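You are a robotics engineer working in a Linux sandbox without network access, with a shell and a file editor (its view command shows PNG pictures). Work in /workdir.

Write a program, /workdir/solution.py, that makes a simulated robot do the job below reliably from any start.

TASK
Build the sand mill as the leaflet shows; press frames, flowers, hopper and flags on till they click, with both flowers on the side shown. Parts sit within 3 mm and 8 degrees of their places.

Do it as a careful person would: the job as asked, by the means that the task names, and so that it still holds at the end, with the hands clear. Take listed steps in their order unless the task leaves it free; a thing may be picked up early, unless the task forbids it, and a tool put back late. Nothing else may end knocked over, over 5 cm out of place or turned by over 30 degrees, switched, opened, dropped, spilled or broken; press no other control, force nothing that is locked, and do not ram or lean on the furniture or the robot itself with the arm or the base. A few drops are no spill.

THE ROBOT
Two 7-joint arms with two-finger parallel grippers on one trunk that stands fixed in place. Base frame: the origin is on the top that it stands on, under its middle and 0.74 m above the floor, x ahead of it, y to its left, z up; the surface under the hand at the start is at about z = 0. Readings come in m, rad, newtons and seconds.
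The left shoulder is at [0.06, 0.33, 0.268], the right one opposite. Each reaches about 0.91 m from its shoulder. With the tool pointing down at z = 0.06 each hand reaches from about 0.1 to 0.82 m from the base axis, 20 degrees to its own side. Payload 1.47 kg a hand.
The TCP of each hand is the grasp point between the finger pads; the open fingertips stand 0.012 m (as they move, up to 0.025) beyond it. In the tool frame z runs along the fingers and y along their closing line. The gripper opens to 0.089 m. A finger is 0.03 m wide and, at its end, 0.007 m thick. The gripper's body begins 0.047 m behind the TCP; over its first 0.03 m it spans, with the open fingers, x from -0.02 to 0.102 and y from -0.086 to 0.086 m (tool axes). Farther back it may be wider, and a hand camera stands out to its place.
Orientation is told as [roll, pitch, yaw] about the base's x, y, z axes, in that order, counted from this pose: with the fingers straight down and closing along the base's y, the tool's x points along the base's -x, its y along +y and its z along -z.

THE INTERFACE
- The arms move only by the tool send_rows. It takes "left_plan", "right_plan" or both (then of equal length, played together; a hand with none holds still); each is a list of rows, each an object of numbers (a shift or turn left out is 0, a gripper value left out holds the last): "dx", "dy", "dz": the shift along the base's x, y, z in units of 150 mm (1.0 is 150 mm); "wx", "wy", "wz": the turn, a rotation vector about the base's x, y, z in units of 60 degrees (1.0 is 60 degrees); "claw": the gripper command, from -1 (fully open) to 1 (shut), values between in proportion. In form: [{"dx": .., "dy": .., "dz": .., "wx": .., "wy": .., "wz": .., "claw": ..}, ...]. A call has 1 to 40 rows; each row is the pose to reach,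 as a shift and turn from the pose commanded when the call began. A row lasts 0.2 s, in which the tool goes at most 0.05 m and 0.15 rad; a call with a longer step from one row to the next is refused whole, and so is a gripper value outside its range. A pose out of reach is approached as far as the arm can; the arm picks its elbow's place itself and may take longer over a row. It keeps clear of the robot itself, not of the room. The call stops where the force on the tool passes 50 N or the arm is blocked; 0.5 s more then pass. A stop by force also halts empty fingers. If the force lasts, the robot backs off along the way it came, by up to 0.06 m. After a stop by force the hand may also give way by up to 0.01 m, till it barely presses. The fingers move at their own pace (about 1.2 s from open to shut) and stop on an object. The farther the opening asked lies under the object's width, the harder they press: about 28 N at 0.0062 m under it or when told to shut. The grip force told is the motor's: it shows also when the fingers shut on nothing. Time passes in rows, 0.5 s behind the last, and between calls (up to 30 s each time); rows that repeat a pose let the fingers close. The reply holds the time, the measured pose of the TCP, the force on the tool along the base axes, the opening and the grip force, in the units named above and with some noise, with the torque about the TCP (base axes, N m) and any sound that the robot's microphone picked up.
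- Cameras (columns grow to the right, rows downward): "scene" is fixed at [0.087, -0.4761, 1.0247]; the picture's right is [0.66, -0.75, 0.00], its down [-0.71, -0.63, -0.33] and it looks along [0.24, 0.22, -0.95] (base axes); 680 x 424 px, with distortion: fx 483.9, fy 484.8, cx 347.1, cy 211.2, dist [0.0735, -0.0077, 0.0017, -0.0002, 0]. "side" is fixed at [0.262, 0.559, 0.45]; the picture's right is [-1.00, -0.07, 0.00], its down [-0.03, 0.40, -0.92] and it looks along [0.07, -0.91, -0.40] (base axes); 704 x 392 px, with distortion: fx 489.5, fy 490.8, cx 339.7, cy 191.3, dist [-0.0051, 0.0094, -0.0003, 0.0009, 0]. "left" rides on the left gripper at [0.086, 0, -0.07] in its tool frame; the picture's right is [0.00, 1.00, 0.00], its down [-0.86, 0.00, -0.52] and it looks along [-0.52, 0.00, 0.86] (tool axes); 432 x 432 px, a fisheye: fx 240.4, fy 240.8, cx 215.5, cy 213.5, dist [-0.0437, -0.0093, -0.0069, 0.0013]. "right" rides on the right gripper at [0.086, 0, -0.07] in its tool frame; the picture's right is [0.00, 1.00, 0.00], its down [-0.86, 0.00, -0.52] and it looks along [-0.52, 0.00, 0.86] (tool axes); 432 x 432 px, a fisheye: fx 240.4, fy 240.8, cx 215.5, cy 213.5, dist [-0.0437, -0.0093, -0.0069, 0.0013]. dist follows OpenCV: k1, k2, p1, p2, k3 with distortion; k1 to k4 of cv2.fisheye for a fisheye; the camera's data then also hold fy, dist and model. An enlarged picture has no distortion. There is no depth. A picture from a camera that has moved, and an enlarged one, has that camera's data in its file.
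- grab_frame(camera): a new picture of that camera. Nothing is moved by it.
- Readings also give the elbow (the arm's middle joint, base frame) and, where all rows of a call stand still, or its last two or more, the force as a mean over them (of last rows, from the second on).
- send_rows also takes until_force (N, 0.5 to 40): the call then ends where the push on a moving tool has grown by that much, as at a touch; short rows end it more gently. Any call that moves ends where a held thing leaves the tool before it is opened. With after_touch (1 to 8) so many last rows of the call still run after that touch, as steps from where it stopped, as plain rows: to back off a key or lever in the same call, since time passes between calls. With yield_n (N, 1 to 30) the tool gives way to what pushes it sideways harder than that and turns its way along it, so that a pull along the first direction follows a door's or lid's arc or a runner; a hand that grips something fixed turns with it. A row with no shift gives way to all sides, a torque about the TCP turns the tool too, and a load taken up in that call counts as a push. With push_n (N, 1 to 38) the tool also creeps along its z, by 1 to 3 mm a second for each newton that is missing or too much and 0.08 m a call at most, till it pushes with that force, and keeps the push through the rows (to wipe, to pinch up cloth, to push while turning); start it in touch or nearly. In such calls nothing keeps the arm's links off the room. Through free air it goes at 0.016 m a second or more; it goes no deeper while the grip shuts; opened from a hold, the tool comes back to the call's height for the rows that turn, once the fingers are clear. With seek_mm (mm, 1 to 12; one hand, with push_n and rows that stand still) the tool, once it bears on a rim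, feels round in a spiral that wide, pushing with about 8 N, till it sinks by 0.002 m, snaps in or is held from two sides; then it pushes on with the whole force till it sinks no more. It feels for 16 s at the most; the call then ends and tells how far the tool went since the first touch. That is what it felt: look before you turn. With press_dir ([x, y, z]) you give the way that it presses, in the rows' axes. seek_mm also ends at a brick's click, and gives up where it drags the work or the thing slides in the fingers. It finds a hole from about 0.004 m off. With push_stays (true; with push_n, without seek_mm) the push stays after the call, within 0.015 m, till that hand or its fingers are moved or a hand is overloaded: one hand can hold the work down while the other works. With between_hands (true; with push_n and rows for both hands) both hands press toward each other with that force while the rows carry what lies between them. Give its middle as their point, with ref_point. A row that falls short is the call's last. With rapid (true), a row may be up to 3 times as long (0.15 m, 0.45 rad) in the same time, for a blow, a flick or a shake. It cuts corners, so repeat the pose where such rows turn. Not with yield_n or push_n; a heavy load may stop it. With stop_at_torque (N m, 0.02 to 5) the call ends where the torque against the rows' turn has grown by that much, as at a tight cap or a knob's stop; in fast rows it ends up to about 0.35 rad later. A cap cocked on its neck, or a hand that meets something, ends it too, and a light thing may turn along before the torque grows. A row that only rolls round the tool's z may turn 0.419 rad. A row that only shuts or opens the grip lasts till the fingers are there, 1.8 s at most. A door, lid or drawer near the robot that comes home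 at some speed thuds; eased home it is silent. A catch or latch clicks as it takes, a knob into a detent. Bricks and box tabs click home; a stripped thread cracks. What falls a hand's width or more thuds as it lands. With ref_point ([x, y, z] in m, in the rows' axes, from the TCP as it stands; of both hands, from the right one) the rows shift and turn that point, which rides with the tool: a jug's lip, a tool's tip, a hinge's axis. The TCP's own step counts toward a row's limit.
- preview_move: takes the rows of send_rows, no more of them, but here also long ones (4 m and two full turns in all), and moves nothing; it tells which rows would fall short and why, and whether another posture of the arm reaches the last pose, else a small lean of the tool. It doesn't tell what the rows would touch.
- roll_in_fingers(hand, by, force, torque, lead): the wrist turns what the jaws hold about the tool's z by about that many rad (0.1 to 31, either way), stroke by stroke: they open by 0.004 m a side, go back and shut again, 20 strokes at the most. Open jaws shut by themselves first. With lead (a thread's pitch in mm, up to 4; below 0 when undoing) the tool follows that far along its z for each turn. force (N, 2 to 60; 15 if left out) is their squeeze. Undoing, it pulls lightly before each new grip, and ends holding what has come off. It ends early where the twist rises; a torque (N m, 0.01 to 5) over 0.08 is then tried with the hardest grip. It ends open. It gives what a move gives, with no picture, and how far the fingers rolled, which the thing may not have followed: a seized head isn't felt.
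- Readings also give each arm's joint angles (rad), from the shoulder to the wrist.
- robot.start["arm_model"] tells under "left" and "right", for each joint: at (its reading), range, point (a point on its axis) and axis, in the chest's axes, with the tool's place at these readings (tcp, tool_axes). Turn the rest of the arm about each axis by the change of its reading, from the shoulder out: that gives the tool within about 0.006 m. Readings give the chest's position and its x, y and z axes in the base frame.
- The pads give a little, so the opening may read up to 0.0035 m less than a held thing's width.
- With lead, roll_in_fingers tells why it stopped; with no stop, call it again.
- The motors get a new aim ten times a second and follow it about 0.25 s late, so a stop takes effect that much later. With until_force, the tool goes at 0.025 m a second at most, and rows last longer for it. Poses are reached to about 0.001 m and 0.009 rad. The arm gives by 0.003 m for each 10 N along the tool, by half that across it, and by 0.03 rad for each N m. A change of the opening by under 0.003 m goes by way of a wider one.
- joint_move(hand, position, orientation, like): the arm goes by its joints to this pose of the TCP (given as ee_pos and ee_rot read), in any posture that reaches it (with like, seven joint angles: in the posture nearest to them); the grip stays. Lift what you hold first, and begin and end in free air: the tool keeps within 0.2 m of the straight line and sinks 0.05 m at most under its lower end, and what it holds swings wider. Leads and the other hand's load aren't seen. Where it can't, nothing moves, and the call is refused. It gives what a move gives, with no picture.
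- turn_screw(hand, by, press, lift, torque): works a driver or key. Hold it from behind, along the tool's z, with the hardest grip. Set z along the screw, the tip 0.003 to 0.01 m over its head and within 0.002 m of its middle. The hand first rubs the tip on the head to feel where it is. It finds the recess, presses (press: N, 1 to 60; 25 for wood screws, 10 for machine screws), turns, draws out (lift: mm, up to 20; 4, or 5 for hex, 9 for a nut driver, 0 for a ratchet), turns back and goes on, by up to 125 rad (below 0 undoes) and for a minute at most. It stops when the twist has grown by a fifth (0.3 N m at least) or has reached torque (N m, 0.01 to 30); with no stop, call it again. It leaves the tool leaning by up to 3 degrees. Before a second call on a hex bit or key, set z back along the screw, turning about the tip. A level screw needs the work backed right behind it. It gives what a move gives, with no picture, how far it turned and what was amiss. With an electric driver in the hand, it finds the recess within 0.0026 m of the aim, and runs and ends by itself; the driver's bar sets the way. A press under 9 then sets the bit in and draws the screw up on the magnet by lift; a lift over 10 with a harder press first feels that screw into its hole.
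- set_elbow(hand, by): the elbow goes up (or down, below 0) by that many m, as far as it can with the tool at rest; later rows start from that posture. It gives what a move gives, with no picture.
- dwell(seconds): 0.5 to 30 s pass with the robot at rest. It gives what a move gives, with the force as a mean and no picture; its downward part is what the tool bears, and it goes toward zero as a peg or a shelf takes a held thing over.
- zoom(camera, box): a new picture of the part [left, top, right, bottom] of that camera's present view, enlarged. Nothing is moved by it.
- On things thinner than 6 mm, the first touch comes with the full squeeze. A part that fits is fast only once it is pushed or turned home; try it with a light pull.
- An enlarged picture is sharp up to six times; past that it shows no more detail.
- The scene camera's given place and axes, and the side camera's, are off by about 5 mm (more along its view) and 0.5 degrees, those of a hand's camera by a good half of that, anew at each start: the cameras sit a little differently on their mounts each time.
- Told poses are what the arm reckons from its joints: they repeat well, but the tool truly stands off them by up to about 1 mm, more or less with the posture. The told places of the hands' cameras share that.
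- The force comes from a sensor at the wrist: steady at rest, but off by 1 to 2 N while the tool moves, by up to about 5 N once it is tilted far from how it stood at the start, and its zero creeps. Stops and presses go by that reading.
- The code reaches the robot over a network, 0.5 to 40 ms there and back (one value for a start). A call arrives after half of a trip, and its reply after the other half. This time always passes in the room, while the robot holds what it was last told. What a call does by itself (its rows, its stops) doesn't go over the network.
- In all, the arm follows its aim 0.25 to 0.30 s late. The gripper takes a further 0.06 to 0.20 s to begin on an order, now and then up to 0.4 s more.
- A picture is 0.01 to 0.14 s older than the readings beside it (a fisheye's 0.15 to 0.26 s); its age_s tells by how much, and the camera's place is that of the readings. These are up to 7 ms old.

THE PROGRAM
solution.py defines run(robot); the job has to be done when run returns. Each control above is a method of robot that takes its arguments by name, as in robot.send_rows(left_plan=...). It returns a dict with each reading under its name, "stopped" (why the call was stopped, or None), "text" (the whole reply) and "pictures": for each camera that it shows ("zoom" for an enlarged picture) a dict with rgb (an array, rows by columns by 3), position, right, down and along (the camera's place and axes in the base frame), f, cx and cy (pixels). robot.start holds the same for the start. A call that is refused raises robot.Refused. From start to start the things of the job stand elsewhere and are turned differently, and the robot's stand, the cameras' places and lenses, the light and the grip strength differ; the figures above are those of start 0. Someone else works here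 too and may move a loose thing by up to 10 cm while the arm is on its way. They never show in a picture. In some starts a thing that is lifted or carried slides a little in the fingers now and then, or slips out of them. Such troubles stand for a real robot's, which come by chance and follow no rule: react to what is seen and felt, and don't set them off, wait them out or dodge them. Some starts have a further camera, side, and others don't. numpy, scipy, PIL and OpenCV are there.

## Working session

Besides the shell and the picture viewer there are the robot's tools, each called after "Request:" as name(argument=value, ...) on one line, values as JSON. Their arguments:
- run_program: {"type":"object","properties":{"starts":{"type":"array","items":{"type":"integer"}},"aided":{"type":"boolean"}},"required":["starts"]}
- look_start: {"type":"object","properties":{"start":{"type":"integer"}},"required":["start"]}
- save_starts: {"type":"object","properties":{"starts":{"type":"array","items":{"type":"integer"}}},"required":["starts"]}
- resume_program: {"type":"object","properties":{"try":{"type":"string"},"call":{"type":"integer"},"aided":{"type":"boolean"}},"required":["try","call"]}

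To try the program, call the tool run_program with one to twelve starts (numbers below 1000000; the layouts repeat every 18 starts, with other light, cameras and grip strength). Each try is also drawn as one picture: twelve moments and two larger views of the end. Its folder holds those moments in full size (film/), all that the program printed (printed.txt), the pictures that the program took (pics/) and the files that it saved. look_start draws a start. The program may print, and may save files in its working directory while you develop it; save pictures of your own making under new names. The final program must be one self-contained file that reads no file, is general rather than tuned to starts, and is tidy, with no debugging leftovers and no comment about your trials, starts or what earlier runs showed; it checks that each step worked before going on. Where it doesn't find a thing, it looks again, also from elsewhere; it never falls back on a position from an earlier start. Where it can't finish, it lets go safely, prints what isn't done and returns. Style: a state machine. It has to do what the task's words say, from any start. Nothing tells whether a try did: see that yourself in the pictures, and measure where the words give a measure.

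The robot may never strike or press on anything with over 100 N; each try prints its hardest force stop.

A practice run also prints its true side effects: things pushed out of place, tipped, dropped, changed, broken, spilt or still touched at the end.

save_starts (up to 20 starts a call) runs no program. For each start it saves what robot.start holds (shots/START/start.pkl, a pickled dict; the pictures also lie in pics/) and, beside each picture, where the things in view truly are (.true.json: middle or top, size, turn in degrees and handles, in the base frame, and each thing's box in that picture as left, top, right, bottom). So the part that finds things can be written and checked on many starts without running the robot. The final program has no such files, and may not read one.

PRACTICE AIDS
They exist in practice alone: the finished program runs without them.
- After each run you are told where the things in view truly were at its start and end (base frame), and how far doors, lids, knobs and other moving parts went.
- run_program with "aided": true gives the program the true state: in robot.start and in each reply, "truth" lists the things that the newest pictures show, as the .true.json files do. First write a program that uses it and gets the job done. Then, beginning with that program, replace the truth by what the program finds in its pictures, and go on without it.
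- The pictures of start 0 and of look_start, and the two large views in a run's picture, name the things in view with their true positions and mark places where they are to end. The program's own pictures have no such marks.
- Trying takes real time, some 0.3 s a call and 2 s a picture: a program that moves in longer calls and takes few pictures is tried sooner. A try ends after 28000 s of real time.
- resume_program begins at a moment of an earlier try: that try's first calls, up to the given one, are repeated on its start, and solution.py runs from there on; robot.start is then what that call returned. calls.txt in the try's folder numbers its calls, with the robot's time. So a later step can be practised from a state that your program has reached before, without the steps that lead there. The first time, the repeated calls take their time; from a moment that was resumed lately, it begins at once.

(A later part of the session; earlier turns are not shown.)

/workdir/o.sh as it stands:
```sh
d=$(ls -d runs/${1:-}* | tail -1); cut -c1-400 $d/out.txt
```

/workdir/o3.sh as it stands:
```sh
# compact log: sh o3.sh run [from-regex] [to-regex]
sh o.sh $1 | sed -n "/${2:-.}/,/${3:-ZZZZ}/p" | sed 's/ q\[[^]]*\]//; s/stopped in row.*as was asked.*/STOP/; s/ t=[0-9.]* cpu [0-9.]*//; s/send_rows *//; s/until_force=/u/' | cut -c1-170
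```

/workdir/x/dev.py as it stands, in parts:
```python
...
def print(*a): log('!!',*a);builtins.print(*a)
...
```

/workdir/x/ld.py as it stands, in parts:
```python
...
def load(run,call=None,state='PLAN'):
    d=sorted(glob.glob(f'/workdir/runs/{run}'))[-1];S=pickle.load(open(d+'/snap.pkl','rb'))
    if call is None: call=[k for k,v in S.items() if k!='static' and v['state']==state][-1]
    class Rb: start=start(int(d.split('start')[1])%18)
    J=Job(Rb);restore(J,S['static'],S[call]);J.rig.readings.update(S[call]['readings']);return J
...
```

```bash
cd /workdir; for s in 11 0; do sh o3.sh 037_start$s "== 5" "PRESS_HOME" | grep -B3 -A1 "heard" | cut -c1-140 | head -75; done
```

```text
   #84 left (313.5 -24.3 90.0 | 0.2 -0.2 -176.6) F[-0.4, -0.4, 0.6] w8.0/28
   #85 left (313.7 -24.5 89.9 | 0.2 -0.2 -176.6) F[-0.2, -0.1, 3.0] w8.0/28
   #86 left (313.8 -24.5 89.8 | -0.2 -0.1 -176.7) F[-0.7, -0.8, 6.0] w8.0/28
   #87 left (313.8 -24.5 88.9 | 0.0 -0.2 -176.7) F[1.2, -1.6, 8.9] w8.0/28 heard: snap
   #88 left (313.5 -24.1 88.9 | 0.0 -0.3 -176.6) F[-0.1, -0.1, 0.5] w25.3/0
--
   #118 left (316.2 -84.1 89.8 | 0.1 0.0 -177.1) F[-0.3, -0.2, 3.0] w8.0/28
   #119 left (316.0 -83.5 89.7 | 0.1 -0.1 -176.6) F[0.5, -1.0, 5.1] w8.0/28
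   #120 left (316.1 -83.4 89.6 | 0.2 -0.1 -176.6) F[0.1, -0.5, 8.6] w8.0/28
   #121 left (316.5 -83.6 88.6 | 0.2 -0.1 -176.6) F[0.1, -1.9, 11.7] w8.0/28 heard: snap
   #122 left (315.9 -83.0 88.7 | 0.1 -0.2 -176.6) F[-0.1, -0.7, 0.3] w25.3/0
--
  HOLD (1.0 0.3 57.0 | -179.9 0.1 0.0)
   #210 left (311.8 -23.2 176.7 | 0.1 -0.2 -176.7) F[0.1, -0.4, 0.4] w8.0/28
   #211 u3 left (311.8 -23.0 166.9 | 0.2 -0.2 -176.7) F[-0.3, -0.3, 0.1] w8.0/28
   #213 left (311.4 -22.5 166.1 | 0.2 -0.1 -176.7) F[0.4, -0.6, 2.6] w8.0/28 heard: pop
   #214 left (311.5 -22.1 165.0 | 0.3 -0.1 -176.7) F[0.2, -0.4, 6.2] w8.0/28 heard: snap
   #215 left (311.5 -22.0 165.1 | 0.1 -0.2 -176.7) F[-0.4, -0.5, 0.3] w25.3/0 heard: pop
   #216 left (311.5 -21.9 174.6 | 0.2 -0.2 -176.7) F[0.0, -0.5, 0.2] w25.3/0
--
   #243 right (315.1 -81.9 175.4 | 0.1 0.0 -177.0) F[-0.2, 0.6, -0.1] w8.0/28
   #244 u3 right (315.3 -81.6 165.5 | -0.3 0.2 -176.5) F[-0.2, 0.3, -0.3] w8.0/28
   #246 right (315.0 -82.5 164.9 | -0.3 0.3 -176.5) F[0.0, 0.9, 1.0] w8.0/28
   #247 right (315.0 -82.5 163.8 | -0.3 0.2 -176.5) F[-0.2, 0.5, 2.6] w8.0/28 heard: snap
   #248 right (315.0 -82.4 162.9 | -0.3 0.2 -176.5) F[-0.2, 0.7, 0.0] w25.3/0
--
   #348 right (314.6 -131.8 62.1 | 59.6 54.2 -32.9) F[-2.6, 1.7, 1.1] w36.3/28
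   #349 u3 right (313.9 -121.9 61.8 | 59.6 54.2 -32.9) F[-2.6, 1.9, 1.5] w36.3/28
   #351 left (306.1 10.3 53.1 | 0.2 70.1 93.2) F[0.0, 1.5, -0.1] w0.0/23 right (313.7 -121.3 61.8 | 59.6 54.2 -32.9) F[-2.4, 0.6, 1.3] w36.3
   #352 left (306.2 9.9 52.9 | 0.3 70.1 93.3) F[-0.5, 2.5, -0.4] w0.0/23 right (313.5 -120.3 62.3 | 59.9 54.3 -32.7) F[-2.5, -0.8, 2.7] w36.
   #353 left (306.2 10.0 53.1 | 0.2 70.2 93.1) F[-0.7, 0.4, 0.7] w0.0/23 right (313.4 -120.4 62.3 | 59.9 54.3 -32.7) F[-2.7, 1.1, 1.3] w36.3
--
   #422 left (306.3 8.8 135.1 | -0.1 70.1 93.0) F[-0.2, 0.2, 0.0] w0.0/21
   #423 right (319.3 -132.5 147.7 | 1.0 69.6 -85.4) F[-2.4, 1.0, 2.3] w36.3/27
   #424 u3 right (318.6 -122.9 147.6 | 1.0 69.6 -85.4) F[-2.3, 0.4, 1.9] w36.3/26
   #426 left (305.9 8.7 135.2 | -0.1 70.1 93.1) F[0.1, 2.1, 0.2] w0.0/21 right (318.2 -121.7 147.8 | 1.0 69.6 -85.3) F[-2.4, -0.4, 2.3] w36.
   #427 left (305.9 8.7 135.2 | 0.0 70.1 93.1) F[0.3, 2.1, 0.4] w0.0/20 right (318.2 -121.7 147.8 | 1.0 69.6 -85.3) F[-2.5, -0.3, 2.3] w36.3
--
   #515 u3 right (313.6 -53.2 229.8 | -0.6 -0.2 -152.6) F[-0.3, 0.7, 0.7] w57.3/28
   #517 right (313.4 -53.4 228.7 | -0.6 -0.2 -152.6) F[-0.1, 0.6, 0.4] w57.3/27
   #518 right (313.5 -53.3 228.3 | -0.6 -0.1 -152.6) F[-0.1, 0.5, 2.1] w57.3/28
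   #519 right (313.4 -53.8 227.3 | -0.4 -0.3 -152.6) F[0.4, 1.1, 3.1] w57.3/27 heard: snap
   #520 right (313.2 -54.1 225.5 | -0.4 -0.3 -152.6) F[-0.4, 0.5, 0.4] w74.3/0
--
   #580 right (317.6 -95.5 268.6 | 0.0 -0.7 -176.0) F[-0.1, 1.0, 0.4] w6.4/27
   #581 u3 right (318.0 -95.1 259.8 | 0.0 -0.7 -176.0) F[-0.2, 1.0, 0.6] w6.4/28
   #583 right (318.1 -95.0 258.1 | 0.0 -0.6 -176.0) F[0.0, 0.7, 1.6] w6.4/28
   #584 right (317.1 -95.5 257.2 | -0.1 -0.5 -176.0) F[0.4, 0.6, 3.0] w6.4/27 heard: snap
   #585 right (317.2 -95.4 256.0 | -0.1 -0.5 -176.0) F[0.1, 0.7, 0.4] w18.9/0
--
   #642 u3 left (312.6 -11.6 261.0 | -0.2 -1.2 -176.3) F[0.4, 0.4, 0.1] w6.4/28
   #644 left (312.7 -11.5 260.1 | -0.2 -1.1 -176.3) F[0.2, 0.7, 0.6] w6.4/27
   #645 left (312.8 -11.6 259.7 | -0.2 -1.1 -176.3) F[0.4, 0.3, 2.0] w6.4/27
   #646 left (312.4 -11.7 258.9 | -0.2 -1.4 -176.3) F[1.0, 0.3, 3.2] w6.4/27 heard: snap
   #647 left (312.0 -11.0 257.0 | -0.2 -1.5 -176.3) F[0.3, 0.4, 0.1] w18.9/0
   #104 right (352.8 -216.4 90.6 | -0.4 0.4 -177.6) F[0.1, 0.3, 1.6] w8.0/27
   #105 right (352.5 -216.5 90.5 | -0.4 0.0 -177.3) F[0.3, 0.2, 4.1] w8.0/28
   #106 right (352.3 -216.5 90.4 | -0.4 0.1 -177.4) F[0.5, -0.3, 7.7] w8.0/28
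   #107 right (352.1 -216.7 89.4 | -0.4 0.1 -177.3) F[0.3, 0.5, 11.7] w8.0/28 heard: snap
   #108 right (351.9 -216.8 89.3 | -0.3 0.0 -177.3) F[-0.1, 0.1, -0.2] w25.3/0 heard: pop
   #109 right (352.1 -216.7 99.7 | -0.3 0.1 -177.3) F[-0.2, 0.1, 0.0] w25.3/0
--
   #138 right (354.6 -277.0 90.4 | -0.1 -0.1 -177.2) F[-0.5, 0.1, 2.4] w8.0/28
   #139 right (354.2 -277.0 90.3 | -0.1 0.2 -177.2) F[0.6, 0.1, 4.0] w8.0/28
   #140 right (354.1 -277.1 90.2 | -0.2 0.3 -177.2) F[0.2, 0.5, 7.5] w8.0/28
   #141 right (354.1 -277.1 89.2 | -0.2 0.2 -177.1) F[1.3, 0.0, 8.9] w8.0/28 heard: snap
   #142 right (353.7 -277.2 89.2 | -0.2 0.1 -177.2) F[-0.1, 0.2, -0.1] w25.3/0
--
   #228 right (350.7 -217.2 175.6 | -0.1 -0.2 -177.5) F[-0.3, 0.0, -0.1] w8.0/28
   #229 u3 right (350.7 -217.2 166.0 | -0.1 -0.2 -177.5) F[-0.2, -0.1, -0.2] w8.0/28
   #231 right (350.8 -217.3 165.4 | -0.5 -0.5 -177.5) F[-0.3, -0.1, 0.8] w8.0/28
   #232 right (350.5 -217.7 164.4 | -0.4 -0.4 -177.5) F[0.2, 0.0, 0.8] w8.0/28 heard: snap
   #233 right (350.3 -217.7 164.2 | -0.4 -0.4 -177.5) F[-0.5, -0.1, 0.2] w25.3/0
--
   #260 right (353.1 -277.7 175.5 | -0.4 -0.2 -177.3) F[-0.6, -0.1, 0.0] w8.0/28
   #261 u3 right (353.2 -277.7 165.6 | -0.4 -0.2 -177.3) F[-0.2, 0.0, 0.2] w8.0/28
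   #263 right (353.5 -277.6 165.3 | -0.4 -0.1 -177.3) F[0.0, -0.1, 1.8] w8.0/27
   #264 right (352.4 -277.6 164.2 | -0.3 0.0 -177.3) F[0.1, -0.2, 2.7] w8.0/28 heard: snap, pop
   #265 right (352.0 -277.6 162.7 | -0.3 0.0 -177.3) F[-0.4, 0.0, 0.0] w25.3/0
--
   #361 left (344.8 -184.1 52.2 | 0.4 70.0 93.1) F[0.4, -0.3, 0.8] w0.0/23
   #362 right (364.2 -325.9 68.9 | -42.4 41.3 -118.7) F[-0.6, -0.6, 1.6] w36.3/28
   #363 u3 right (362.9 -316.2 69.5 | -42.4 41.3 -118.8) F[-0.7, -1.1, 1.6] w36.3/28
   #365 left (345.1 -184.6 52.2 | 0.4 70.0 93.2) F[1.0, 1.9, 1.2] w0.0/23 right (362.6 -315.1 69.6 | -42.4 41.3 -118.7) F[-1.1, -2.8, 2.1] w
   #366 left (345.1 -184.3 52.3 | 0.4 70.0 93.1) F[1.1, 0.9, 1.2] w0.0/22 right (362.6 -315.0 69.5 | -42.4 41.3 -118.8) F[-1.4, -2.4, 2.5] w
--
   #486 left (344.6 -185.5 134.2 | 0.2 70.0 92.6) F[1.0, -0.1, 0.6] w0.0/23
   #487 right (353.8 -328.4 148.1 | 0.1 70.4 -87.0) F[-0.1, -0.1, 2.1] w36.3/28
   #488 u3 right (354.4 -318.9 147.6 | 0.2 70.3 -87.0) F[0.3, -0.7, 2.1] w36.3/29
   #490 left (344.4 -185.1 134.5 | 0.1 70.0 92.5) F[0.6, 1.2, 1.0] w0.0/22 right (354.1 -317.5 147.7 | 0.2 70.3 -87.0) F[0.9, -1.4, 2.1] w36
   #491 left (344.6 -185.3 134.4 | 0.1 70.0 92.5) F[0.6, 0.6, 1.1] w0.0/23 right (354.1 -317.7 147.7 | 0.2 70.3 -87.1) F[0.4, -0.7, 2.4] w36
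--
   #582 u3 right (356.1 -248.3 231.9 | 0.2 -15.2 177.2) F[-0.7, -0.5, -0.1] w58.4/28
   #584 right (356.2 -248.4 231.1 | 0.1 -15.2 177.2) F[-0.8, -0.6, 0.1] w58.4/27
   #585 right (356.3 -248.4 230.7 | 0.2 -15.2 177.2) F[-0.5, -0.4, 2.2] w58.4/28
   #586 right (355.2 -248.1 229.9 | 0.3 -15.0 177.1) F[-0.2, -0.5, 3.0] w58.4/28 heard: snap
   #587 right (355.3 -248.1 228.4 | 0.3 -15.7 177.1) F[-0.7, -0.4, 0.0] w74.3/0
--
   #639 u3 right (361.5 -289.3 262.6 | -0.5 -15.3 -175.0) F[-0.9, -0.3, 0.1] w6.4/27
   #641 right (361.4 -289.3 261.7 | -0.5 -15.3 -175.0) F[-1.0, -0.4, 0.1] w6.4/27
   #642 right (361.5 -289.3 261.2 | -0.5 -15.3 -175.0) F[-1.0, -0.6, 1.8] w6.4/27
   #643 right (361.2 -288.7 260.2 | -0.5 -15.2 -175.1) F[-0.7, -0.9, 3.1] w6.4/28 heard: snap
   #644 right (360.3 -289.2 259.1 | -0.5 -15.2 -175.1) F[-0.8, -0.3, 0.0] w18.9/0
--
   #697 left (347.4 -206.4 268.8 | -0.1 0.0 -177.5) F[0.9, -0.1, 0.0] w6.4/28
   #698 u3 left (347.7 -206.3 259.2 | -0.2 0.0 -177.5) F[1.1, -0.1, 0.0] w6.4/28
   #700 left (347.7 -206.3 258.8 | -0.1 0.0 -177.5) F[1.0, -0.1, 0.8] w6.4/27
   #701 left (347.6 -206.5 257.7 | -0.1 0.1 -177.5) F[1.2, 0.3, 2.4] w6.4/27 heard: snap
   #702 left (347.6 -206.4 256.9 | -0.5 -0.3 -177.5) F[0.9, -0.1, -0.1] w18.9/0
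```

```bash
cd /workdir; sh o3.sh 037_start0 "== 738" | grep -v -E "joint_move|fit|CHECK|PLAN|RECOVER" | sed -E 's/ \| [^)]*\)/)/' | cut -c1-110 | head -80; python3 - <<'E'
import json,glob
f=sorted(glob.glob('shots/0/pics/*scene.true.json'))[0]
d=json.load(open(f));print(json.dumps(d)[:900])
E
```

```text
== 738 PRESS_HOME clicks 7
   #739 right (319.4 -431.0 285.9) F[-0.3, 0.1, 0.1] w45.3/0
   #742 right (351.2 -246.6 274.2) F[-0.4, 0.0, -0.3] w45.3/0
   #746 right (352.4 -247.2 253.3) F[-0.6, 0.2, -0.2] w45.3/0
   #747 right (352.2 -247.2 249.5) F[-0.4, 0.1, -0.3] w45.3/0
   #749 right (351.6 -247.8 248.5) F[-0.5, 0.1, -0.2] w45.3/0
   #750 right (351.9 -247.8 247.8) F[-0.4, 0.2, 0.5] w45.3/0
   #751 right (351.8 -247.1 247.8) F[-0.5, -0.2, 3.7] w45.3/0
   #752 right (351.8 -247.0 247.5) F[-0.1, 0.1, 6.1] w45.5/2 heard: pop
   #753 right (352.0 -247.6 247.4) F[-0.5, 0.7, 9.9] w45.5/2 heard: pop
   #754 right (351.4 -247.5 246.3) F[0.1, 0.3, 13.4] w45.5/2
   #755 right (351.9 -247.3 245.9) F[-1.1, 0.4, 19.2] w46.5/4
   #756 right (351.8 -247.0 245.5) F[-0.9, 0.8, 26.7] w47.6/8 heard: snap
   #757 right (351.8 -247.3 244.5) F[0.1, 0.3, 36.5] w48.3/12 heard: pop
   #758 right (351.8 -247.8 243.9) F[0.5, 0.8, 39.8] w48.8/13
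   #759 right (348.3 -247.4 235.4) F[0.2, -0.3, 2.8] w46.0/0 stopped in row 3 (right hand): the held thing lef
   #760 right (348.7 -247.0 245.1) F[-0.6, 0.5, 2.9] w49.7/0 heard: snap, snap
   #761 right (350.9 -247.0 307.9) F[-0.8, -0.2, -0.2] w49.2/0
!! PRESS_HOME: 2 of the joints are still open
== 761 PRESS_HOME clicks 7
   #762 right (351.1 -247.3 308.1) F[-0.5, 0.1, -0.3] w45.3/0
   #764 right (351.2 -246.9 274.5) F[-0.7, 0.2, -0.3] w45.3/0
   #768 right (350.7 -247.2 253.3) F[-0.5, 0.1, -0.3] w45.3/0
   #769 right (351.5 -247.0 249.1) F[-0.3, 0.0, -0.2] w45.3/0
   #771 right (351.5 -247.1 248.1) F[-0.3, 0.2, 0.0] w45.3/0
   #772 right (351.6 -247.1 247.7) F[-0.5, 0.2, 1.5] w45.3/0
   #773 right (351.3 -247.5 247.6) F[-0.1, 0.7, 3.8] w45.3/0
   #774 right (351.2 -247.2 247.6) F[0.4, 0.3, 6.9] w45.5/1
   #775 right (351.1 -247.3 247.5) F[0.7, 0.1, 9.8] w45.5/2
   #776 right (350.8 -246.9 247.5) F[-1.5, -0.5, 18.0] w45.3/7 heard: pop, pop
   #777 right (350.9 -247.2 247.2) F[-0.8, 0.5, 25.9] w44.9/6
   #778 right (350.8 -247.6 246.3) F[-0.1, 0.3, 34.3] w47.1/10
   #779 right (351.3 -247.4 245.8) F[-0.9, 0.1, 39.8] w48.1/12
   #780 right (351.1 -247.8 245.7) F[-1.0, 0.8, 39.8] w48.3/12
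   #781 right (350.9 -246.5 245.4) F[-0.1, -0.6, 40.2] w48.3/13
   #782 right (351.9 -247.3 245.2) F[-1.7, -0.1, 40.8] w48.8/13 heard: snap
   #783 right (350.6 -247.2 245.1) F[0.9, -0.2, 40.3] w48.8/13 heard: pop
   #784 right (351.4 -247.4 244.7) F[-0.3, -0.1, 40.6] w48.8/14
   #785 right (351.7 -247.3 254.5) F[-0.4, 0.3, -0.4] w48.8/0
   #786 right (351.8 -246.9 309.4) F[-0.4, 0.1, -0.1] w48.8/0
!! PRESS_HOME: 4 of the joints are still open
== 786 PRESS_HOME clicks 5
   #787 right (351.8 -246.8 309.3) F[-0.3, 0.1, -0.3] w44.9/0
   #789 right (351.7 -246.9 274.7) F[-0.3, 0.1, 0.0] w44.9/0
   #793 right (349.7 -247.4 253.8) F[-0.4, 0.3, 0.0] w44.9/0
   #794 right (350.2 -247.4 249.1) F[-0.5, 0.1, 0.0] w44.9/0
   #796 right (350.0 -247.3 248.1) F[-0.2, 0.1, 0.0] w44.9/0
   #797 right (350.1 -247.3 247.6) F[-0.4, 0.2, 1.4] w44.9/1 heard: snap
   #798 right (350.1 -247.5 247.8) F[-0.4, 0.4, 3.6] w45.3/1 heard: pop, snap
   #799 right (350.5 -247.5 247.7) F[-0.5, 0.2, 6.8] w45.3/1 heard: pop
   #800 right (350.1 -247.5 247.7) F[-0.2, 0.4, 10.5] w45.5/1
   #801 right (350.0 -247.3 247.3) F[0.4, 0.4, 14.7] w46.0/2
   #802 right (349.8 -247.5 246.9) F[-0.4, 0.1, 21.2] w46.7/5
   #803 right (349.4 -247.5 246.6) F[-0.3, 0.2, 29.2] w46.7/7
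   #804 right (349.8 -247.4 246.0) F[-0.5, -0.2, 38.8] w47.6/12
   #805 right (349.9 -248.1 245.7) F[-0.5, 0.4, 40.0] w48.1/12
   #806 right (350.3 -246.6 245.4) F[-1.3, -1.3, 40.9] w48.3/13 heard: snap, snap, snap
   #807 right (351.4 -247.4 244.8) F[-2.9, -0.5, 41.9] w48.8/14 heard: pop, pop, pop, snap
   #808 right (349.6 -247.4 244.4) F[1.1, -0.2, 39.5] w48.8/13 heard: pop
   #809 right (350.1 -247.5 244.1) F[-0.5, -0.2, 40.2] w49.2/14
   #810 right (350.2 -247.4 253.9) F[-0.6, 0.2, -0.3] w49.7/0 heard: snap
   #811 right (350.8 -246.9 309.6) F[-0.3, 0.3, -0.1] w49.7/0
!! PRESS_HOME: 3 of the joints are still open
== 811 FINISH clicks 6
!! Not done: 3 of the joints did not click
{"time_s": 0.0, "things": [{"name": "green mill base", "centre": [0.35, -0.245, 0.014], "size": [0.16, 0.115, 0.028], "yaw": -89.0, "tilt": 0, "foot_top_z": [0.0, 0.028], "box": [308, 174, 392, 253]}, {"name": "white mill floor", "centre": [0.265, -0.455, 0.008], "size": [0.1, 0.058, 0.016], "yaw": -90.0, "tilt": 0, "foot_top_z": [0.0, 0.016], "box": [371, 279, 426, 333]}, {"name": "purple mill roof", "centre": [0.382, -0.444, 0.008], "size": [0.1, 0.058, 0.016], "yaw": 57.0, "tilt": 0, "foot_top_z": [0.0, 0.016], "box": [409, 235, 450, 287]}, {"name": "yellow mill wheel", "centre": [0.153, -0.165, 0.031], "size": [0.064, 0.062, 0.083], "yaw": 173.0, "tilt": 90, "foot_top_z": [-0.007, 0.069]}, {"name": "orange mill wheel", "centre": [0.269, 0.058, 0.023], "size": [0.048, 0.047, 0.083], "yaw": 180.0, "tilt": 90, "foot_top_z": [-0.005, 0.052], "box": [211, 137, 240, 164]}, {"name": "red to
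```

```bash
cd /workdir; ls runs; for r in 024; do sh o3.sh $r | sed -E 's/ \| [^)]*\)/)/' | cut -c1-110 | head -130; done
```

```text
002_start0
003_start0
004_start0
005_start0
006_start0
007_start11
008_start11
009_start11
010_start13
011_start11
012_start11
013_start11
014_start11
015_start11
016_start11
017_start11
018_start11
019_start11
020_start11
021_start11
022_start11
023_start11
024_start11
025_start11
026_start11
027_start0
027_start10
027_start5
028_start19
028_start20
028_start21
028_start25
028_start26
028_start30
028_start31
028_start32
028_start33
031_start0
031_start11
031_start2
032_start0
032_start11
032_start2
033_start0
033_start11
033_start2
034_start11
035_start0
035_start11
035_start2
036_start0
036_start11
036_start8
037_start0
037_start11
037_start16
037_start8
   #4 left  (315.4 -54.5 134.5) F[-0.1, -0.2, -0.1] M[0.04, -0.01, 0.01] w58.0/27
   #5 left  (195.2 75.3 25.3) F[-0.2, -0.5, -0.1] M[0.09, -0.02, 0.0] w58.0/27
   #6 left  (195.2 75.4 25.3) F[0.1, -0.8, 0.4] M[0.12, 0.01, 0.0] w88.3/0
   #7 left  (194.8 75.7 145.0) F[-0.2, -0.4, 0.4] M[0.07, -0.05, 0.02] w0.0/20
   #8 joint_move right  (317.0 -95.5 169.9) F[0.0, 0.1, 0.1] M[-0.02, 0.0, -0.01] w88.8/0 dq 0.04
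   #9 right  (317.1 -95.5 150.3) F[-0.3, 0.2, 0.1] M[-0.04, -0.04, -0.01] w74.7/0
   #10 right  (317.3 -95.5 99.7) F[-0.2, 0.1, -0.2] M[-0.03, -0.04, -0.01] w74.7/0
   #11 joint_move left  (308.7 70.4 108.6) F[0.0, -0.5, 0.0] M[0.07, 0.01, 0.01] w0.0/23 dq 0.01
   #12 left  (311.9 15.9 43.5) F[0.0, 0.0, 0.3] M[0.03, 0.01, 0.0] w0.0/22
   #13 left  (311.6 16.1 31.1) F[-0.1, 0.0, 0.3] M[0.02, -0.01, 0.01] w0.0/22
   #14 left  (312.0 14.8 25.4) F[-4.9, 2.3, 18.8] M[0.1, 0.11, -0.03] w0.0/22
> [-4.9  2.3 18.8]
   #15 right  (317.2 -95.4 100.3) F[-0.2, 0.0, 0.1] M[-0.01, -0.04, 0.0] w55.7/28
   #16 right  (317.3 -95.4 100.3) F[-0.3, -0.1, -0.2] M[0.0, -0.05, 0.0] w55.7/28
> z0 [ 0.1 -0.3  0.3] [ 0.1 -0.3 -0.2] [ 0.05 -0.    0.  ] [] 
   #17 right  (317.3 -95.4 100.3) F[-0.2, 0.1, -0.1] M[-0.03, -0.04, 0.0] w55.7/27
> z0.5 [ 0.1 -0.3  0.3] [-0.1 -0.2 -0.1] [ 0.04 -0.03  0.  ] [] 
   #18 right  (317.4 -95.5 100.3) F[0.9, -0.1, -0.2] M[0.0, -0.07, -0.01] w55.7/28 heard: snap
> z1 [ 0.2 -0.2  0.3] [ 0.1  0.9 -0.2] [ 0.07 -0.   -0.01] ['heard: snap'] 
   #19 right  (317.2 -95.7 102.2) F[-0.2, 0.1, -0.6] M[-0.02, -0.05, 0.0] w55.7/27 heard: pop
> z1.5 [ 0.4 -0.4  2.2] [-0.1 -0.2 -0.6] [ 0.05 -0.02  0.  ] ['heard: pop'] 
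   #20 right  (317.2 -95.7 101.8) F[0.0, 0.0, -0.5] M[0.0, 0.0, -0.01] w55.7/28
> z2 [ 0.4 -0.4  1.8] [ 0.   0.  -0.5] [ 0.    0.   -0.01] [] 
   #21 right  (317.4 -95.6 103.0) F[0.1, 0.1, -0.6] M[-0.03, 0.01, -0.01] w55.7/27
> z3 [ 0.3 -0.2  3. ] [-0.1  0.1 -0.6] [-0.01 -0.03 -0.01] [] 
   #22 right  (317.3 -95.4 103.7) F[0.0, 0.2, -0.7] M[-0.04, -0.01, -0.01] w55.7/28
> z4 [ 0.1 -0.3  3.7] [-0.2  0.  -0.7] [ 0.01 -0.04 -0.01] [] 
   #23 right  (317.4 -95.4 104.6) F[-0.1, 0.0, -0.8] M[-0.02, -0.02, -0.01] w55.7/27
> z5 [ 0.1 -0.2  4.6] [-0.  -0.1 -0.8] [ 0.02 -0.02 -0.01] [] 
   #24 right  (317.4 -95.4 105.4) F[-0.3, 0.0, -0.5] M[-0.02, -0.04, -0.01] w55.7/28
> z6 [ 0.1 -0.2  5.4] [-0.  -0.3 -0.5] [ 0.04 -0.02 -0.01] [] 
   #25 right  (317.6 -95.6 107.5) F[-0.2, 0.0, -0.4] M[-0.02, -0.03, -0.01] w55.7/28
> z7 [0.4 0.  7.5] [-0.  -0.2 -0.4] [ 0.03 -0.02 -0.01] [] 
   #26 right  (317.5 -95.3 108.2) F[-0.2, 0.0, -0.5] M[-0.02, -0.03, -0.01] w55.7/28
> z8 [ 0.1 -0.1  8.2] [-0.  -0.2 -0.5] [ 0.03 -0.02 -0.01] [] 
   #27 right  (317.4 -95.4 106.0) F[-0.2, 0.2, -0.4] M[-0.04, -0.03, -0.01] w55.7/28
> z6 [ 0.1 -0.2  6. ] [-0.2 -0.2 -0.4] [ 0.03 -0.04 -0.01] [] 
   #28 right  (317.5 -95.6 102.9) F[-0.1, 0.2, -0.4] M[-0.04, -0.02, -0.01] w55.7/28
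> z3 [ 0.4 -0.1  2.9] [-0.2 -0.1 -0.4] [ 0.02 -0.04 -0.01] [] 
   #29 right  (317.3 -95.5 101.9) F[0.0, 0.2, -0.6] M[-0.04, 0.01, -0.01] w55.7/28
> z2 [ 0.2 -0.3  1.9] [-0.2  0.  -0.6] [-0.01 -0.04 -0.01] [] 
   #30 right  (317.5 -95.3 101.5) F[0.3, 0.2, 1.3] M[0.0, 0.01, -0.01] w55.7/28
> z1 [ 0.1 -0.1  1.5] [-0.2  0.3  1.3] [-0.01  0.   -0.01] [] 
   #31 right  (317.6 -95.3 101.4) F[-0.1, 0.1, 2.4] M[-0.05, 0.03, 0.0] w55.7/28
> z0 [0.1 0.  1.4] [-0.1 -0.1  2.4] [-0.03 -0.05  0.  ] [] 
   #32 right  (317.9 -95.0 101.1) F[-0.7, -0.5, 4.3] M[-0.03, 0.04, 0.0] w55.7/28
> z-1 [-0.2  0.3  1.1] [ 0.5 -0.7  4.3] [-0.04 -0.03  0.  ] [] 
   #33 right  (318.0 -94.7 101.0) F[-1.2, -0.2, 6.6] M[-0.03, 0.08, 0.01] w55.7/28
> z-2 [-0.5  0.5  1. ] [ 0.1 -1.2  6.6] [-0.08 -0.03  0.01] [] 
   #34 right  (318.2 -94.6 100.9) F[-1.7, -0.5, 8.3] M[-0.05, 0.11, 0.01] w55.7/27
> z-3 [-0.6  0.7  0.9] [ 0.4 -1.7  8.3] [-0.11 -0.04  0.01] [] 
   #35 right  (317.8 -95.3 100.2) F[-3.0, -2.9, 10.0] M[0.1, 0.06, 0.04] w55.7/27 heard: snap
> z-4 [0.1 0.2 0.2] [ 2.7 -3.2 10. ] [-0.05  0.1   0.04] ['heard: snap'] 
   #36 right  (317.8 -95.3 100.2) F[-1.4, -1.5, 5.5] M[0.12, 0.0, 0.03] w55.7/28
> z-2 [0.1 0.2 0.2] [ 1.4 -1.5  5.5] [0.01 0.12 0.03] [] 
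   #37 right  (317.8 -95.3 100.3) F[0.0, -0.1, 0.4] M[0.1, -0.05, 0.03] w55.7/28
> z0 [0.1 0.2 0.3] [ 0.1 -0.   0.4] [0.06 0.1  0.03] [] 
   #38 right  (317.7 -95.4 100.3) F[0.6, 0.4, -3.0] M[0.05, -0.05, 0.02] w55.7/28
> z1 [0.2 0.1 0.3] [-0.4  0.6 -3. ] [0.05 0.05 0.02] [] 
   #39 right  (317.7 -95.3 102.1) F[-0.2, 0.1, -0.7] M[-0.02, -0.04, -0.01] w55.7/28 heard: pop
> z2 [0.1 0.1 2.1] [-0.1 -0.2 -0.7] [ 0.04 -0.02 -0.01] ['heard: pop'] 
   #40 right  (317.8 -95.2 102.9) F[-0.3, 0.2, -0.5] M[-0.04, -0.04, 0.0] w55.7/28
> z3 [-0.   0.2  2.9] [-0.2 -0.3 -0.5] [ 0.04 -0.04  0.  ] [] 
   #41 right  (318.2 -95.0 101.3) F[-0.6, 0.0, 3.0] M[-0.04, -0.01, 0.0] w55.7/28
> z0 [-0.2  0.6  1.3] [-0.  -0.6  3. ] [ 0.01 -0.04  0.  ] [] 
   #42 right  (317.9 -95.6 101.1) F[0.0, 0.7, 2.1] M[0.07, -0.08, -0.01] w55.7/28
> x1 [0.4 0.3 1.1] [-0.7  0.   2.1] [ 0.08  0.07 -0.01] [] 
   #43 right  (317.8 -96.2 101.1) F[-0.8, 1.8, 2.2] M[0.08, -0.02, -0.01] w55.7/28
> x2 [1.  0.2 1.1] [-1.8 -0.7  2.2] [ 0.02  0.08 -0.01] [] 
   #44 right  (317.9 -97.8 101.0) F[-0.7, 1.8, 2.6] M[0.1, -0.01, -0.01] w55.7/28
> x3 [2.6 0.2 1. ] [-1.8 -0.6  2.6] [ 0.02  0.1  -0.01] [] 
   #45 right  (318.1 -98.6 101.3) F[-0.7, 1.7, 2.7] M[0.1, 0.01, -0.01] w55.7/28
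> x4 [3.4 0.4 1.3] [-1.7 -0.6  2.7] [-0.    0.1  -0.01] [] 
   #46 right  (318.0 -95.7 101.1) F[-0.6, -1.0, 3.7] M[-0.13, 0.01, -0.02] w55.7/28
> x0 [0.5 0.4 1.1] [ 1.  -0.7  3.7] [-0.02 -0.13 -0.02] [] 
   #47 right  (317.8 -94.0 101.1) F[-0.1, -1.0, 3.5] M[-0.13, -0.02, -0.02] w55.7/28
> x-2 [-1.2  0.3  1.1] [ 1.  -0.2  3.5] [ 0.01 -0.13 -0.02] [] 
   #48 right  (317.7 -92.2 101.1) F[-0.2, -1.2, 3.3] M[-0.11, -0.03, 0.0] w55.7/27
> x-4 [-3.   0.3  1.1] [ 1.2 -0.3  3.3] [ 0.02 -0.11  0.  ] [] 
   #49 right  (317.7 -94.5 100.9) F[0.0, 1.4, 2.6] M[0.12, -0.04, -0.03] w55.7/28
> x0 [-0.7  0.2  0.9] [-1.4  0.1  2.6] [ 0.05  0.12 -0.03] [] 
   #50 right  (317.9 -94.3 100.8) F[-0.8, 0.3, 5.1] M[0.03, 0.04, -0.01] w55.7/28
> z-1 [-0.9  0.4  0.8] [-0.3 -0.8  5.1] [-0.04  0.03 -0.01] [] 
   #51 right  (317.9 -94.6 100.8) F[-0.7, 0.5, 6.7] M[0.1, 0.05, -0.01] w55.7/28
> z-2 [-0.6  0.4  0.8] [-0.5 -0.7  6.7] [-0.04  0.1  -0.01] [] 
   #52 right  (317.9 -95.5 99.9) F[-2.3, -1.2, 8.1] M[0.1, 0.01, 0.02] w55.7/28 heard: snap
> z-3 [ 0.3  0.3 -0.1] [ 1.1 -2.4  8.1] [-0.    0.1   0.02] ['heard: snap'] 
   #53 right  (317.9 -95.5 99.9) F[-3.3, -2.0, 10.5] M[0.07, 0.03, 0.03] w55.7/28
> z-4 [ 0.3  0.3 -0.1] [ 1.8 -3.4 10.5] [-0.03  0.07  0.03] [] 
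   #54 right  (317.9 -95.5 99.8) F[-5.3, -3.6, 15.3] M[0.06, 0.05, 0.02] w55.7/28
> z-6 [ 0.3  0.3 -0.2] [ 3.3 -5.5 15.3] [-0.05  0.06  0.02] [] 
   #55 right  (317.7 -95.3 99.2) F[-6.6, -4.9, 18.7] M[0.16, 0.0, 0.05] w55.7/28
> z-8 [ 0.1  0.1 -0.8] [ 4.5 -6.9 18.7] [0.01 0.16 0.05] [] 
   #56 right  (318.2 -94.7 96.6) F[-6.5, -4.3, 18.8] M[0.14, 0.09, 0.09] w55.7/27
> z-11 [-0.5  0.7 -3.4] [ 3.9 -6.7 18.8] [-0.08  0.14  0.09] [] 
   #57 right  (318.2 -94.5 94.1) F[-6.1, -3.0, 19.0] M[0.15, 0.01, 0.08] w55.7/28
> z-14 [-0.7  0.7 -5.9] [ 2.7 -6.3 19. ] [-0.    0.15  0.08] [] 
   #58 right  (318.1 -94.5 94.1) F[-0.4, 1.4, 4.7] M[0.1, -0.11, 0.08] w55.7/27
> z-8 [-0.7  0.6 -5.9] [-1.4 -0.3  4.7] [0.12 0.09 0.08] [] 
   #59 right  (317.3 -95.7 94.4) F[2.0, 3.1, -5.8] M[0.0, -0.24, -0.13] w55.7/27
> z-3 [ 0.4 -0.3 -5.6] [-3.   2.2 -5.8] [ 0.24 -0.01 -0.13] [] 
   #60 right  (317.3 -95.5 99.7) F[-0.3, 0.3, -0.4] M[-0.05, -0.05, -0.01] w55.7/26 heard: pop
> z0 [ 0.2 -0.3 -0.3] [-0.3 -0.3 -0.4] [ 0.05 -0.05 -0.01] ['heard: pop'] 
   #61 right  (317.7 -95.2 100.4) F[-0.5, -1.3, -0.8] M[-0.15, -0.02, -0.03] w55.7/27
> z1 [-0.   0.1  0.4] [ 1.3 -0.6 -0.8] [ 0.01 -0.15 -0.03] [] 
   #62 right  (317.6 -95.0 101.6) F[0.1, -0.4, -0.9] M[-0.09, -0.02, -0.02] w55.7/28
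> z2 [-0.2  0.   1.6] [ 0.4  0.1 -0.9] [ 0.02 -0.09 -0.02] [] 
   #63 right  (317.6 -95.5 99.6) F[0.1, 0.2, -0.5] M[-0.07, -0.01, 0.0] w55.7/27
> z0 [ 0.3  0.  -0.4] [-0.2  0.1 -0.5] [ 0.01 -0.07  0.  ] [] 
   #64 right  (318.5 -94.9 100.2) F[-1.0, 0.1, -0.8] M[-0.08, 0.05, 0.0] w55.7/27
> y1 [-0.3  1.   0.2] [-0.2 -1.  -0.8] [-0.05 -0.08  0.  ] [] 
   #65 right  (319.2 -95.1 100.0) F[-2.4, 0.1, -0.1] M[-0.12, 0.13, 0.0] w55.7/27
> y2 [-0.1  1.6  0. ] [-0.2 -2.4 -0.1] [-0.14 -0.11  0.  ] [] 
   #66 right  (317.7 -95.3 100.0) F[-0.3, 0.3, -0.4] M[-0.05, -0.05, -0.01] w55.7/27
> y0 [0.1 0.1 0. ] [-0.3 -0.3 -0.4] [ 0.05 -0.05 -0.01] [] 
   #67 right  (317.2 -94.9 100.0) F[1.4, -0.3, -0.3] M[-0.11, -0.19, -0.04] w55.7/27
> y-1 [-0.4 -0.3  0. ] [ 0.4  1.4 -0.3] [ 0.18 -0.12 -0.04] [] 
   #68 right  (316.7 -95.2 100.1) F[3.4, 0.5, -1.0] M[-0.02, -0.35, -0.05] w55.7/27
> y-2 [-0.1 -0.9  0.1] [-0.3  3.4 -1. ] [ 0.35 -0.04 -0.05] [] 
   #69 right  (317.8 -95.8 99.9) F[0.0, 0.5, -0.3] M[-0.06, -0.06, -0.01] w55.7/27
> y0 [ 0.6  0.2 -0.1] [-0.5  0.  -0.3] [ 0.06 -0.06 -0.01] [] 
```

```bash
cd /workdir; sh o3.sh 015 | sed -E 's/ \| [^)]*\)/)/' | grep -v -E "^ +fit|joint_move" | cut -c1-120 | head -70
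```

```text
   #4 left  (315.3 -54.5 134.1) F[-0.1, -0.5, -0.3] M[0.08, -0.01, 0.0] w58.0/27
   #5 left  (315.7 295.5 219.3) F[-0.1, -0.9, -0.1] M[0.15, -0.01, 0.02] w58.0/27
   #7 right  (316.7 -84.8 154.2) F[-0.1, 0.1, -0.1] M[-0.02, -0.01, -0.01] w34.7/0
   #8 right  (316.7 -85.1 131.8) F[-0.4, 0.1, -0.4] M[-0.02, -0.06, 0.0] w34.7/0
   #9 right  (316.7 -84.7 127.7) F[0.0, 0.1, 0.0] M[-0.01, 0.0, -0.01] w34.7/0
> (30, 0, 103) [ 2.970e+01 -1.000e-01  1.034e+02] [-0.1  0.   0. ] []
   #10 right  (316.9 -84.6 127.6) F[-0.2, 0.2, 2.3] M[-0.04, 0.01, -0.01] w35.2/1
> (30, 0, 102) [2.960e+01 1.000e-01 1.033e+02] [-0.2 -0.2  2.3] []
   #11 right  (317.2 -84.2 127.6) F[-1.2, -0.1, 4.6] M[-0.04, 0.02, -0.01] w35.2/0
> (30, 0, 101) [ 29.3   0.4 103.3] [ 0.  -1.2  4.6] []
   #12 right  (317.2 -84.3 127.6) F[-0.9, -0.2, 6.0] M[-0.02, 0.06, 0.0] w35.2/1
> (30, 0, 100) [ 29.4   0.4 103.3] [ 0.2 -0.9  6. ] []
   #13 right  (317.4 -84.1 127.5) F[-2.1, -1.3, 10.5] M[-0.04, 0.17, 0.0] w35.2/1 heard: snap
> (30, 0, 98) [ 29.2   0.6 103.2] [ 1.2 -2.2 10.5] ['heard: snap']
   #14 right  (317.8 -83.9 127.3) F[-3.6, -3.1, 15.1] M[-0.09, 0.22, 0.02] w36.1/3
> (30, 0, 96) [ 29.   1. 103.] [ 2.9 -3.8 15.1] []
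   #15 right  (317.0 -85.1 132.5) F[-0.3, 0.1, 0.0] M[-0.03, -0.05, -0.01] w34.7/0
> (30, 0, 108) [ 30.2   0.2 108.2] [-0.1 -0.3  0. ] []
   #16 right  (318.0 -110.5 113.9) F[-0.1, 0.1, -0.1] M[-0.02, -0.02, 0.0] w34.7/0
   #17 right  (317.6 -105.0 114.2) F[-0.2, 0.2, -0.1] M[-0.03, -0.04, -0.01] w34.7/0
> (50, 0, 90) [50.1 -0.3 89.9] [-0.2 -0.2 -0.1] []
   #18 right  (318.2 -104.4 114.0) F[-0.3, 0.2, -0.1] M[-0.03, -0.05, 0.0] w34.7/0
> (49, 0, 90) [49.5  0.3 89.7] [-0.2 -0.3 -0.1] []
   #19 right  (317.8 -103.0 114.0) F[-0.4, 0.1, 0.0] M[-0.03, -0.06, 0.0] w34.7/0 heard: pop
> (48.5, 0, 90) [48.1  0.  89.7] [-0.1 -0.4  0. ] ['heard: pop']
   #20 right  (317.7 -103.0 114.0) F[-0.3, 0.1, -0.1] M[-0.03, -0.05, 0.0] w34.7/0
> (48, 0, 90) [48.1 -0.1 89.7] [-0.1 -0.3 -0.1] []
   #21 right  (317.8 -103.0 114.0) F[-0.1, 0.1, 0.0] M[-0.02, -0.03, 0.0] w34.7/0
> (47.5, 0, 90) [48.1  0.  89.7] [-0.1 -0.1  0. ] []
   #22 right  (318.3 -102.0 114.0) F[-0.2, 0.0, -0.1] M[-0.01, -0.05, 0.0] w34.7/0
> (47, 0, 90) [47.1  0.6 89.7] [-0.  -0.2 -0.1] []
   #23 right  (317.9 -100.5 114.0) F[-0.2, 0.1, 0.0] M[-0.03, -0.03, 0.0] w34.7/0
> (46, 0, 90) [45.6  0.2 89.7] [-0.1 -0.2  0. ] []
   #24 right  (317.9 -100.6 114.0) F[-0.3, 0.0, -0.2] M[-0.01, -0.05, -0.01] w34.7/0
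> (45, 0, 90) [45.7  0.2 89.7] [-0.  -0.3 -0.2] []
   #25 right  (317.9 -109.3 113.8) F[-0.2, 0.3, -0.2] M[-0.05, -0.03, -0.01] w34.7/0
> (55, 0, 90) [54.4 -0.2 89.5] [-0.3 -0.2 -0.2] []
   #26 right  (316.6 -84.7 132.5) F[-0.3, 0.1, -0.1] M[-0.03, -0.05, -0.01] w34.7/0
   #27 right  (316.9 -85.1 127.7) F[0.0, 0.0, 0.5] M[0.01, -0.05, 0.0] w34.7/0
> (30, 0, 103) [3.010e+01 1.000e-01 1.034e+02] [0.  0.  0.5] []
   #28 right  (317.1 -84.9 127.6) F[-0.3, -0.1, 2.6] M[0.0, 0.0, -0.01] w35.2/0
> (30, 0, 102) [ 30.    0.3 103.3] [ 0.1 -0.3  2.6] []
   #29 right  (317.1 -84.4 127.6) F[-1.1, 0.0, 4.6] M[-0.04, 0.02, 0.0] w35.2/1
> (30, 0, 101) [ 29.5   0.3 103.3] [-0.1 -1.1  4.6] []
   #30 right  (317.1 -84.4 127.6) F[-0.9, 0.2, 6.4] M[-0.06, 0.05, 0.0] w35.2/1
> (30, 0, 100) [ 29.5   0.3 103.3] [-0.2 -0.9  6.4] []
   #31 right  (317.4 -84.2 127.5) F[-2.3, -0.8, 10.9] M[-0.09, 0.12, 0.0] w35.2/1 heard: snap
> (30, 0, 98) [ 29.3   0.6 103.2] [ 0.7 -2.3 10.9] ['heard: snap']
   #32 right  (317.7 -83.9 127.2) F[-3.5, -2.8, 15.3] M[-0.12, 0.25, 0.01] w36.1/2
> (30, 0, 96) [ 29.    0.9 102.9] [ 2.6 -3.6 15.3] []
   #33 right  (316.5 -85.4 131.6) F[0.0, 0.3, -0.2] M[-0.05, 0.0, -0.01] w34.7/0
> (30, 0, 108) [ 30.4  -0.3 107.3] [-0.3  0.  -0.2] []
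   #34 right  (375.7 -91.9 113.8) F[-0.3, 0.0, -0.1] M[0.0, -0.05, 0.0] w34.7/0
   #35 right  (370.4 -92.5 113.9) F[0.0, 0.2, 0.0] M[-0.04, 0.0, -0.01] w34.7/0
> (40, 53, 90) [40.4 53.1 89.6] [-0.2  0.   0. ] []
   #36 right  (369.7 -92.0 114.1) F[-0.1, 0.0, -0.1] M[-0.01, -0.03, -0.02] w34.7/0 heard: pop
> (40, 52, 90) [39.9 52.4 89.8] [-0.  -0.1 -0.1] ['heard: pop']
   #37 right  (368.3 -92.3 113.8) F[0.2, 0.1, 0.2] M[-0.01, 0.0, -0.01] w34.7/0
> (40, 51.5, 90) [40.1 51.  89.5] [-0.1  0.2  0.2] []
   #38 right  (368.3 -92.3 113.8) F[0.0, 0.0, 0.0] M[-0.01, -0.03, -0.01] w34.7/0
> (40, 51, 90) [40.1 51.  89.5] [0. 0. 0.] []
   #39 right  (368.3 -92.2 113.8) F[0.0, 0.1, 0.1] M[-0.03, -0.02, -0.01] w34.7/0
> (40, 50.5, 90) [40.  51.  89.5] [-0.1  0.   0.1] []
   #40 right  (367.3 -92.0 114.0) F[-0.2, 0.1, -0.2] M[-0.02, -0.04, 0.0] w34.7/0
> (40, 50, 90) [39.8 50.  89.7] [-0.1 -0.2 -0.2] []
   #41 right  (366.0 -92.1 113.8) F[0.1, 0.4, 0.0] M[-0.06, -0.02, -0.01] w34.7/0
> (40, 49, 90) [39.8 48.7 89.5] [-0.4  0.1  0. ] []
   #42 right  (365.5 -92.4 114.1) F[0.0, 0.3, -0.2] M[-0.05, -0.03, -0.01] w34.7/0
> (40, 48, 90) [40.1 48.2 89.8] [-0.3  0.  -0.2] []
   #43 right  (375.2 -92.3 113.9) F[-0.4, 0.3, -0.3] M[-0.06, -0.06, -0.01] w34.7/0
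```

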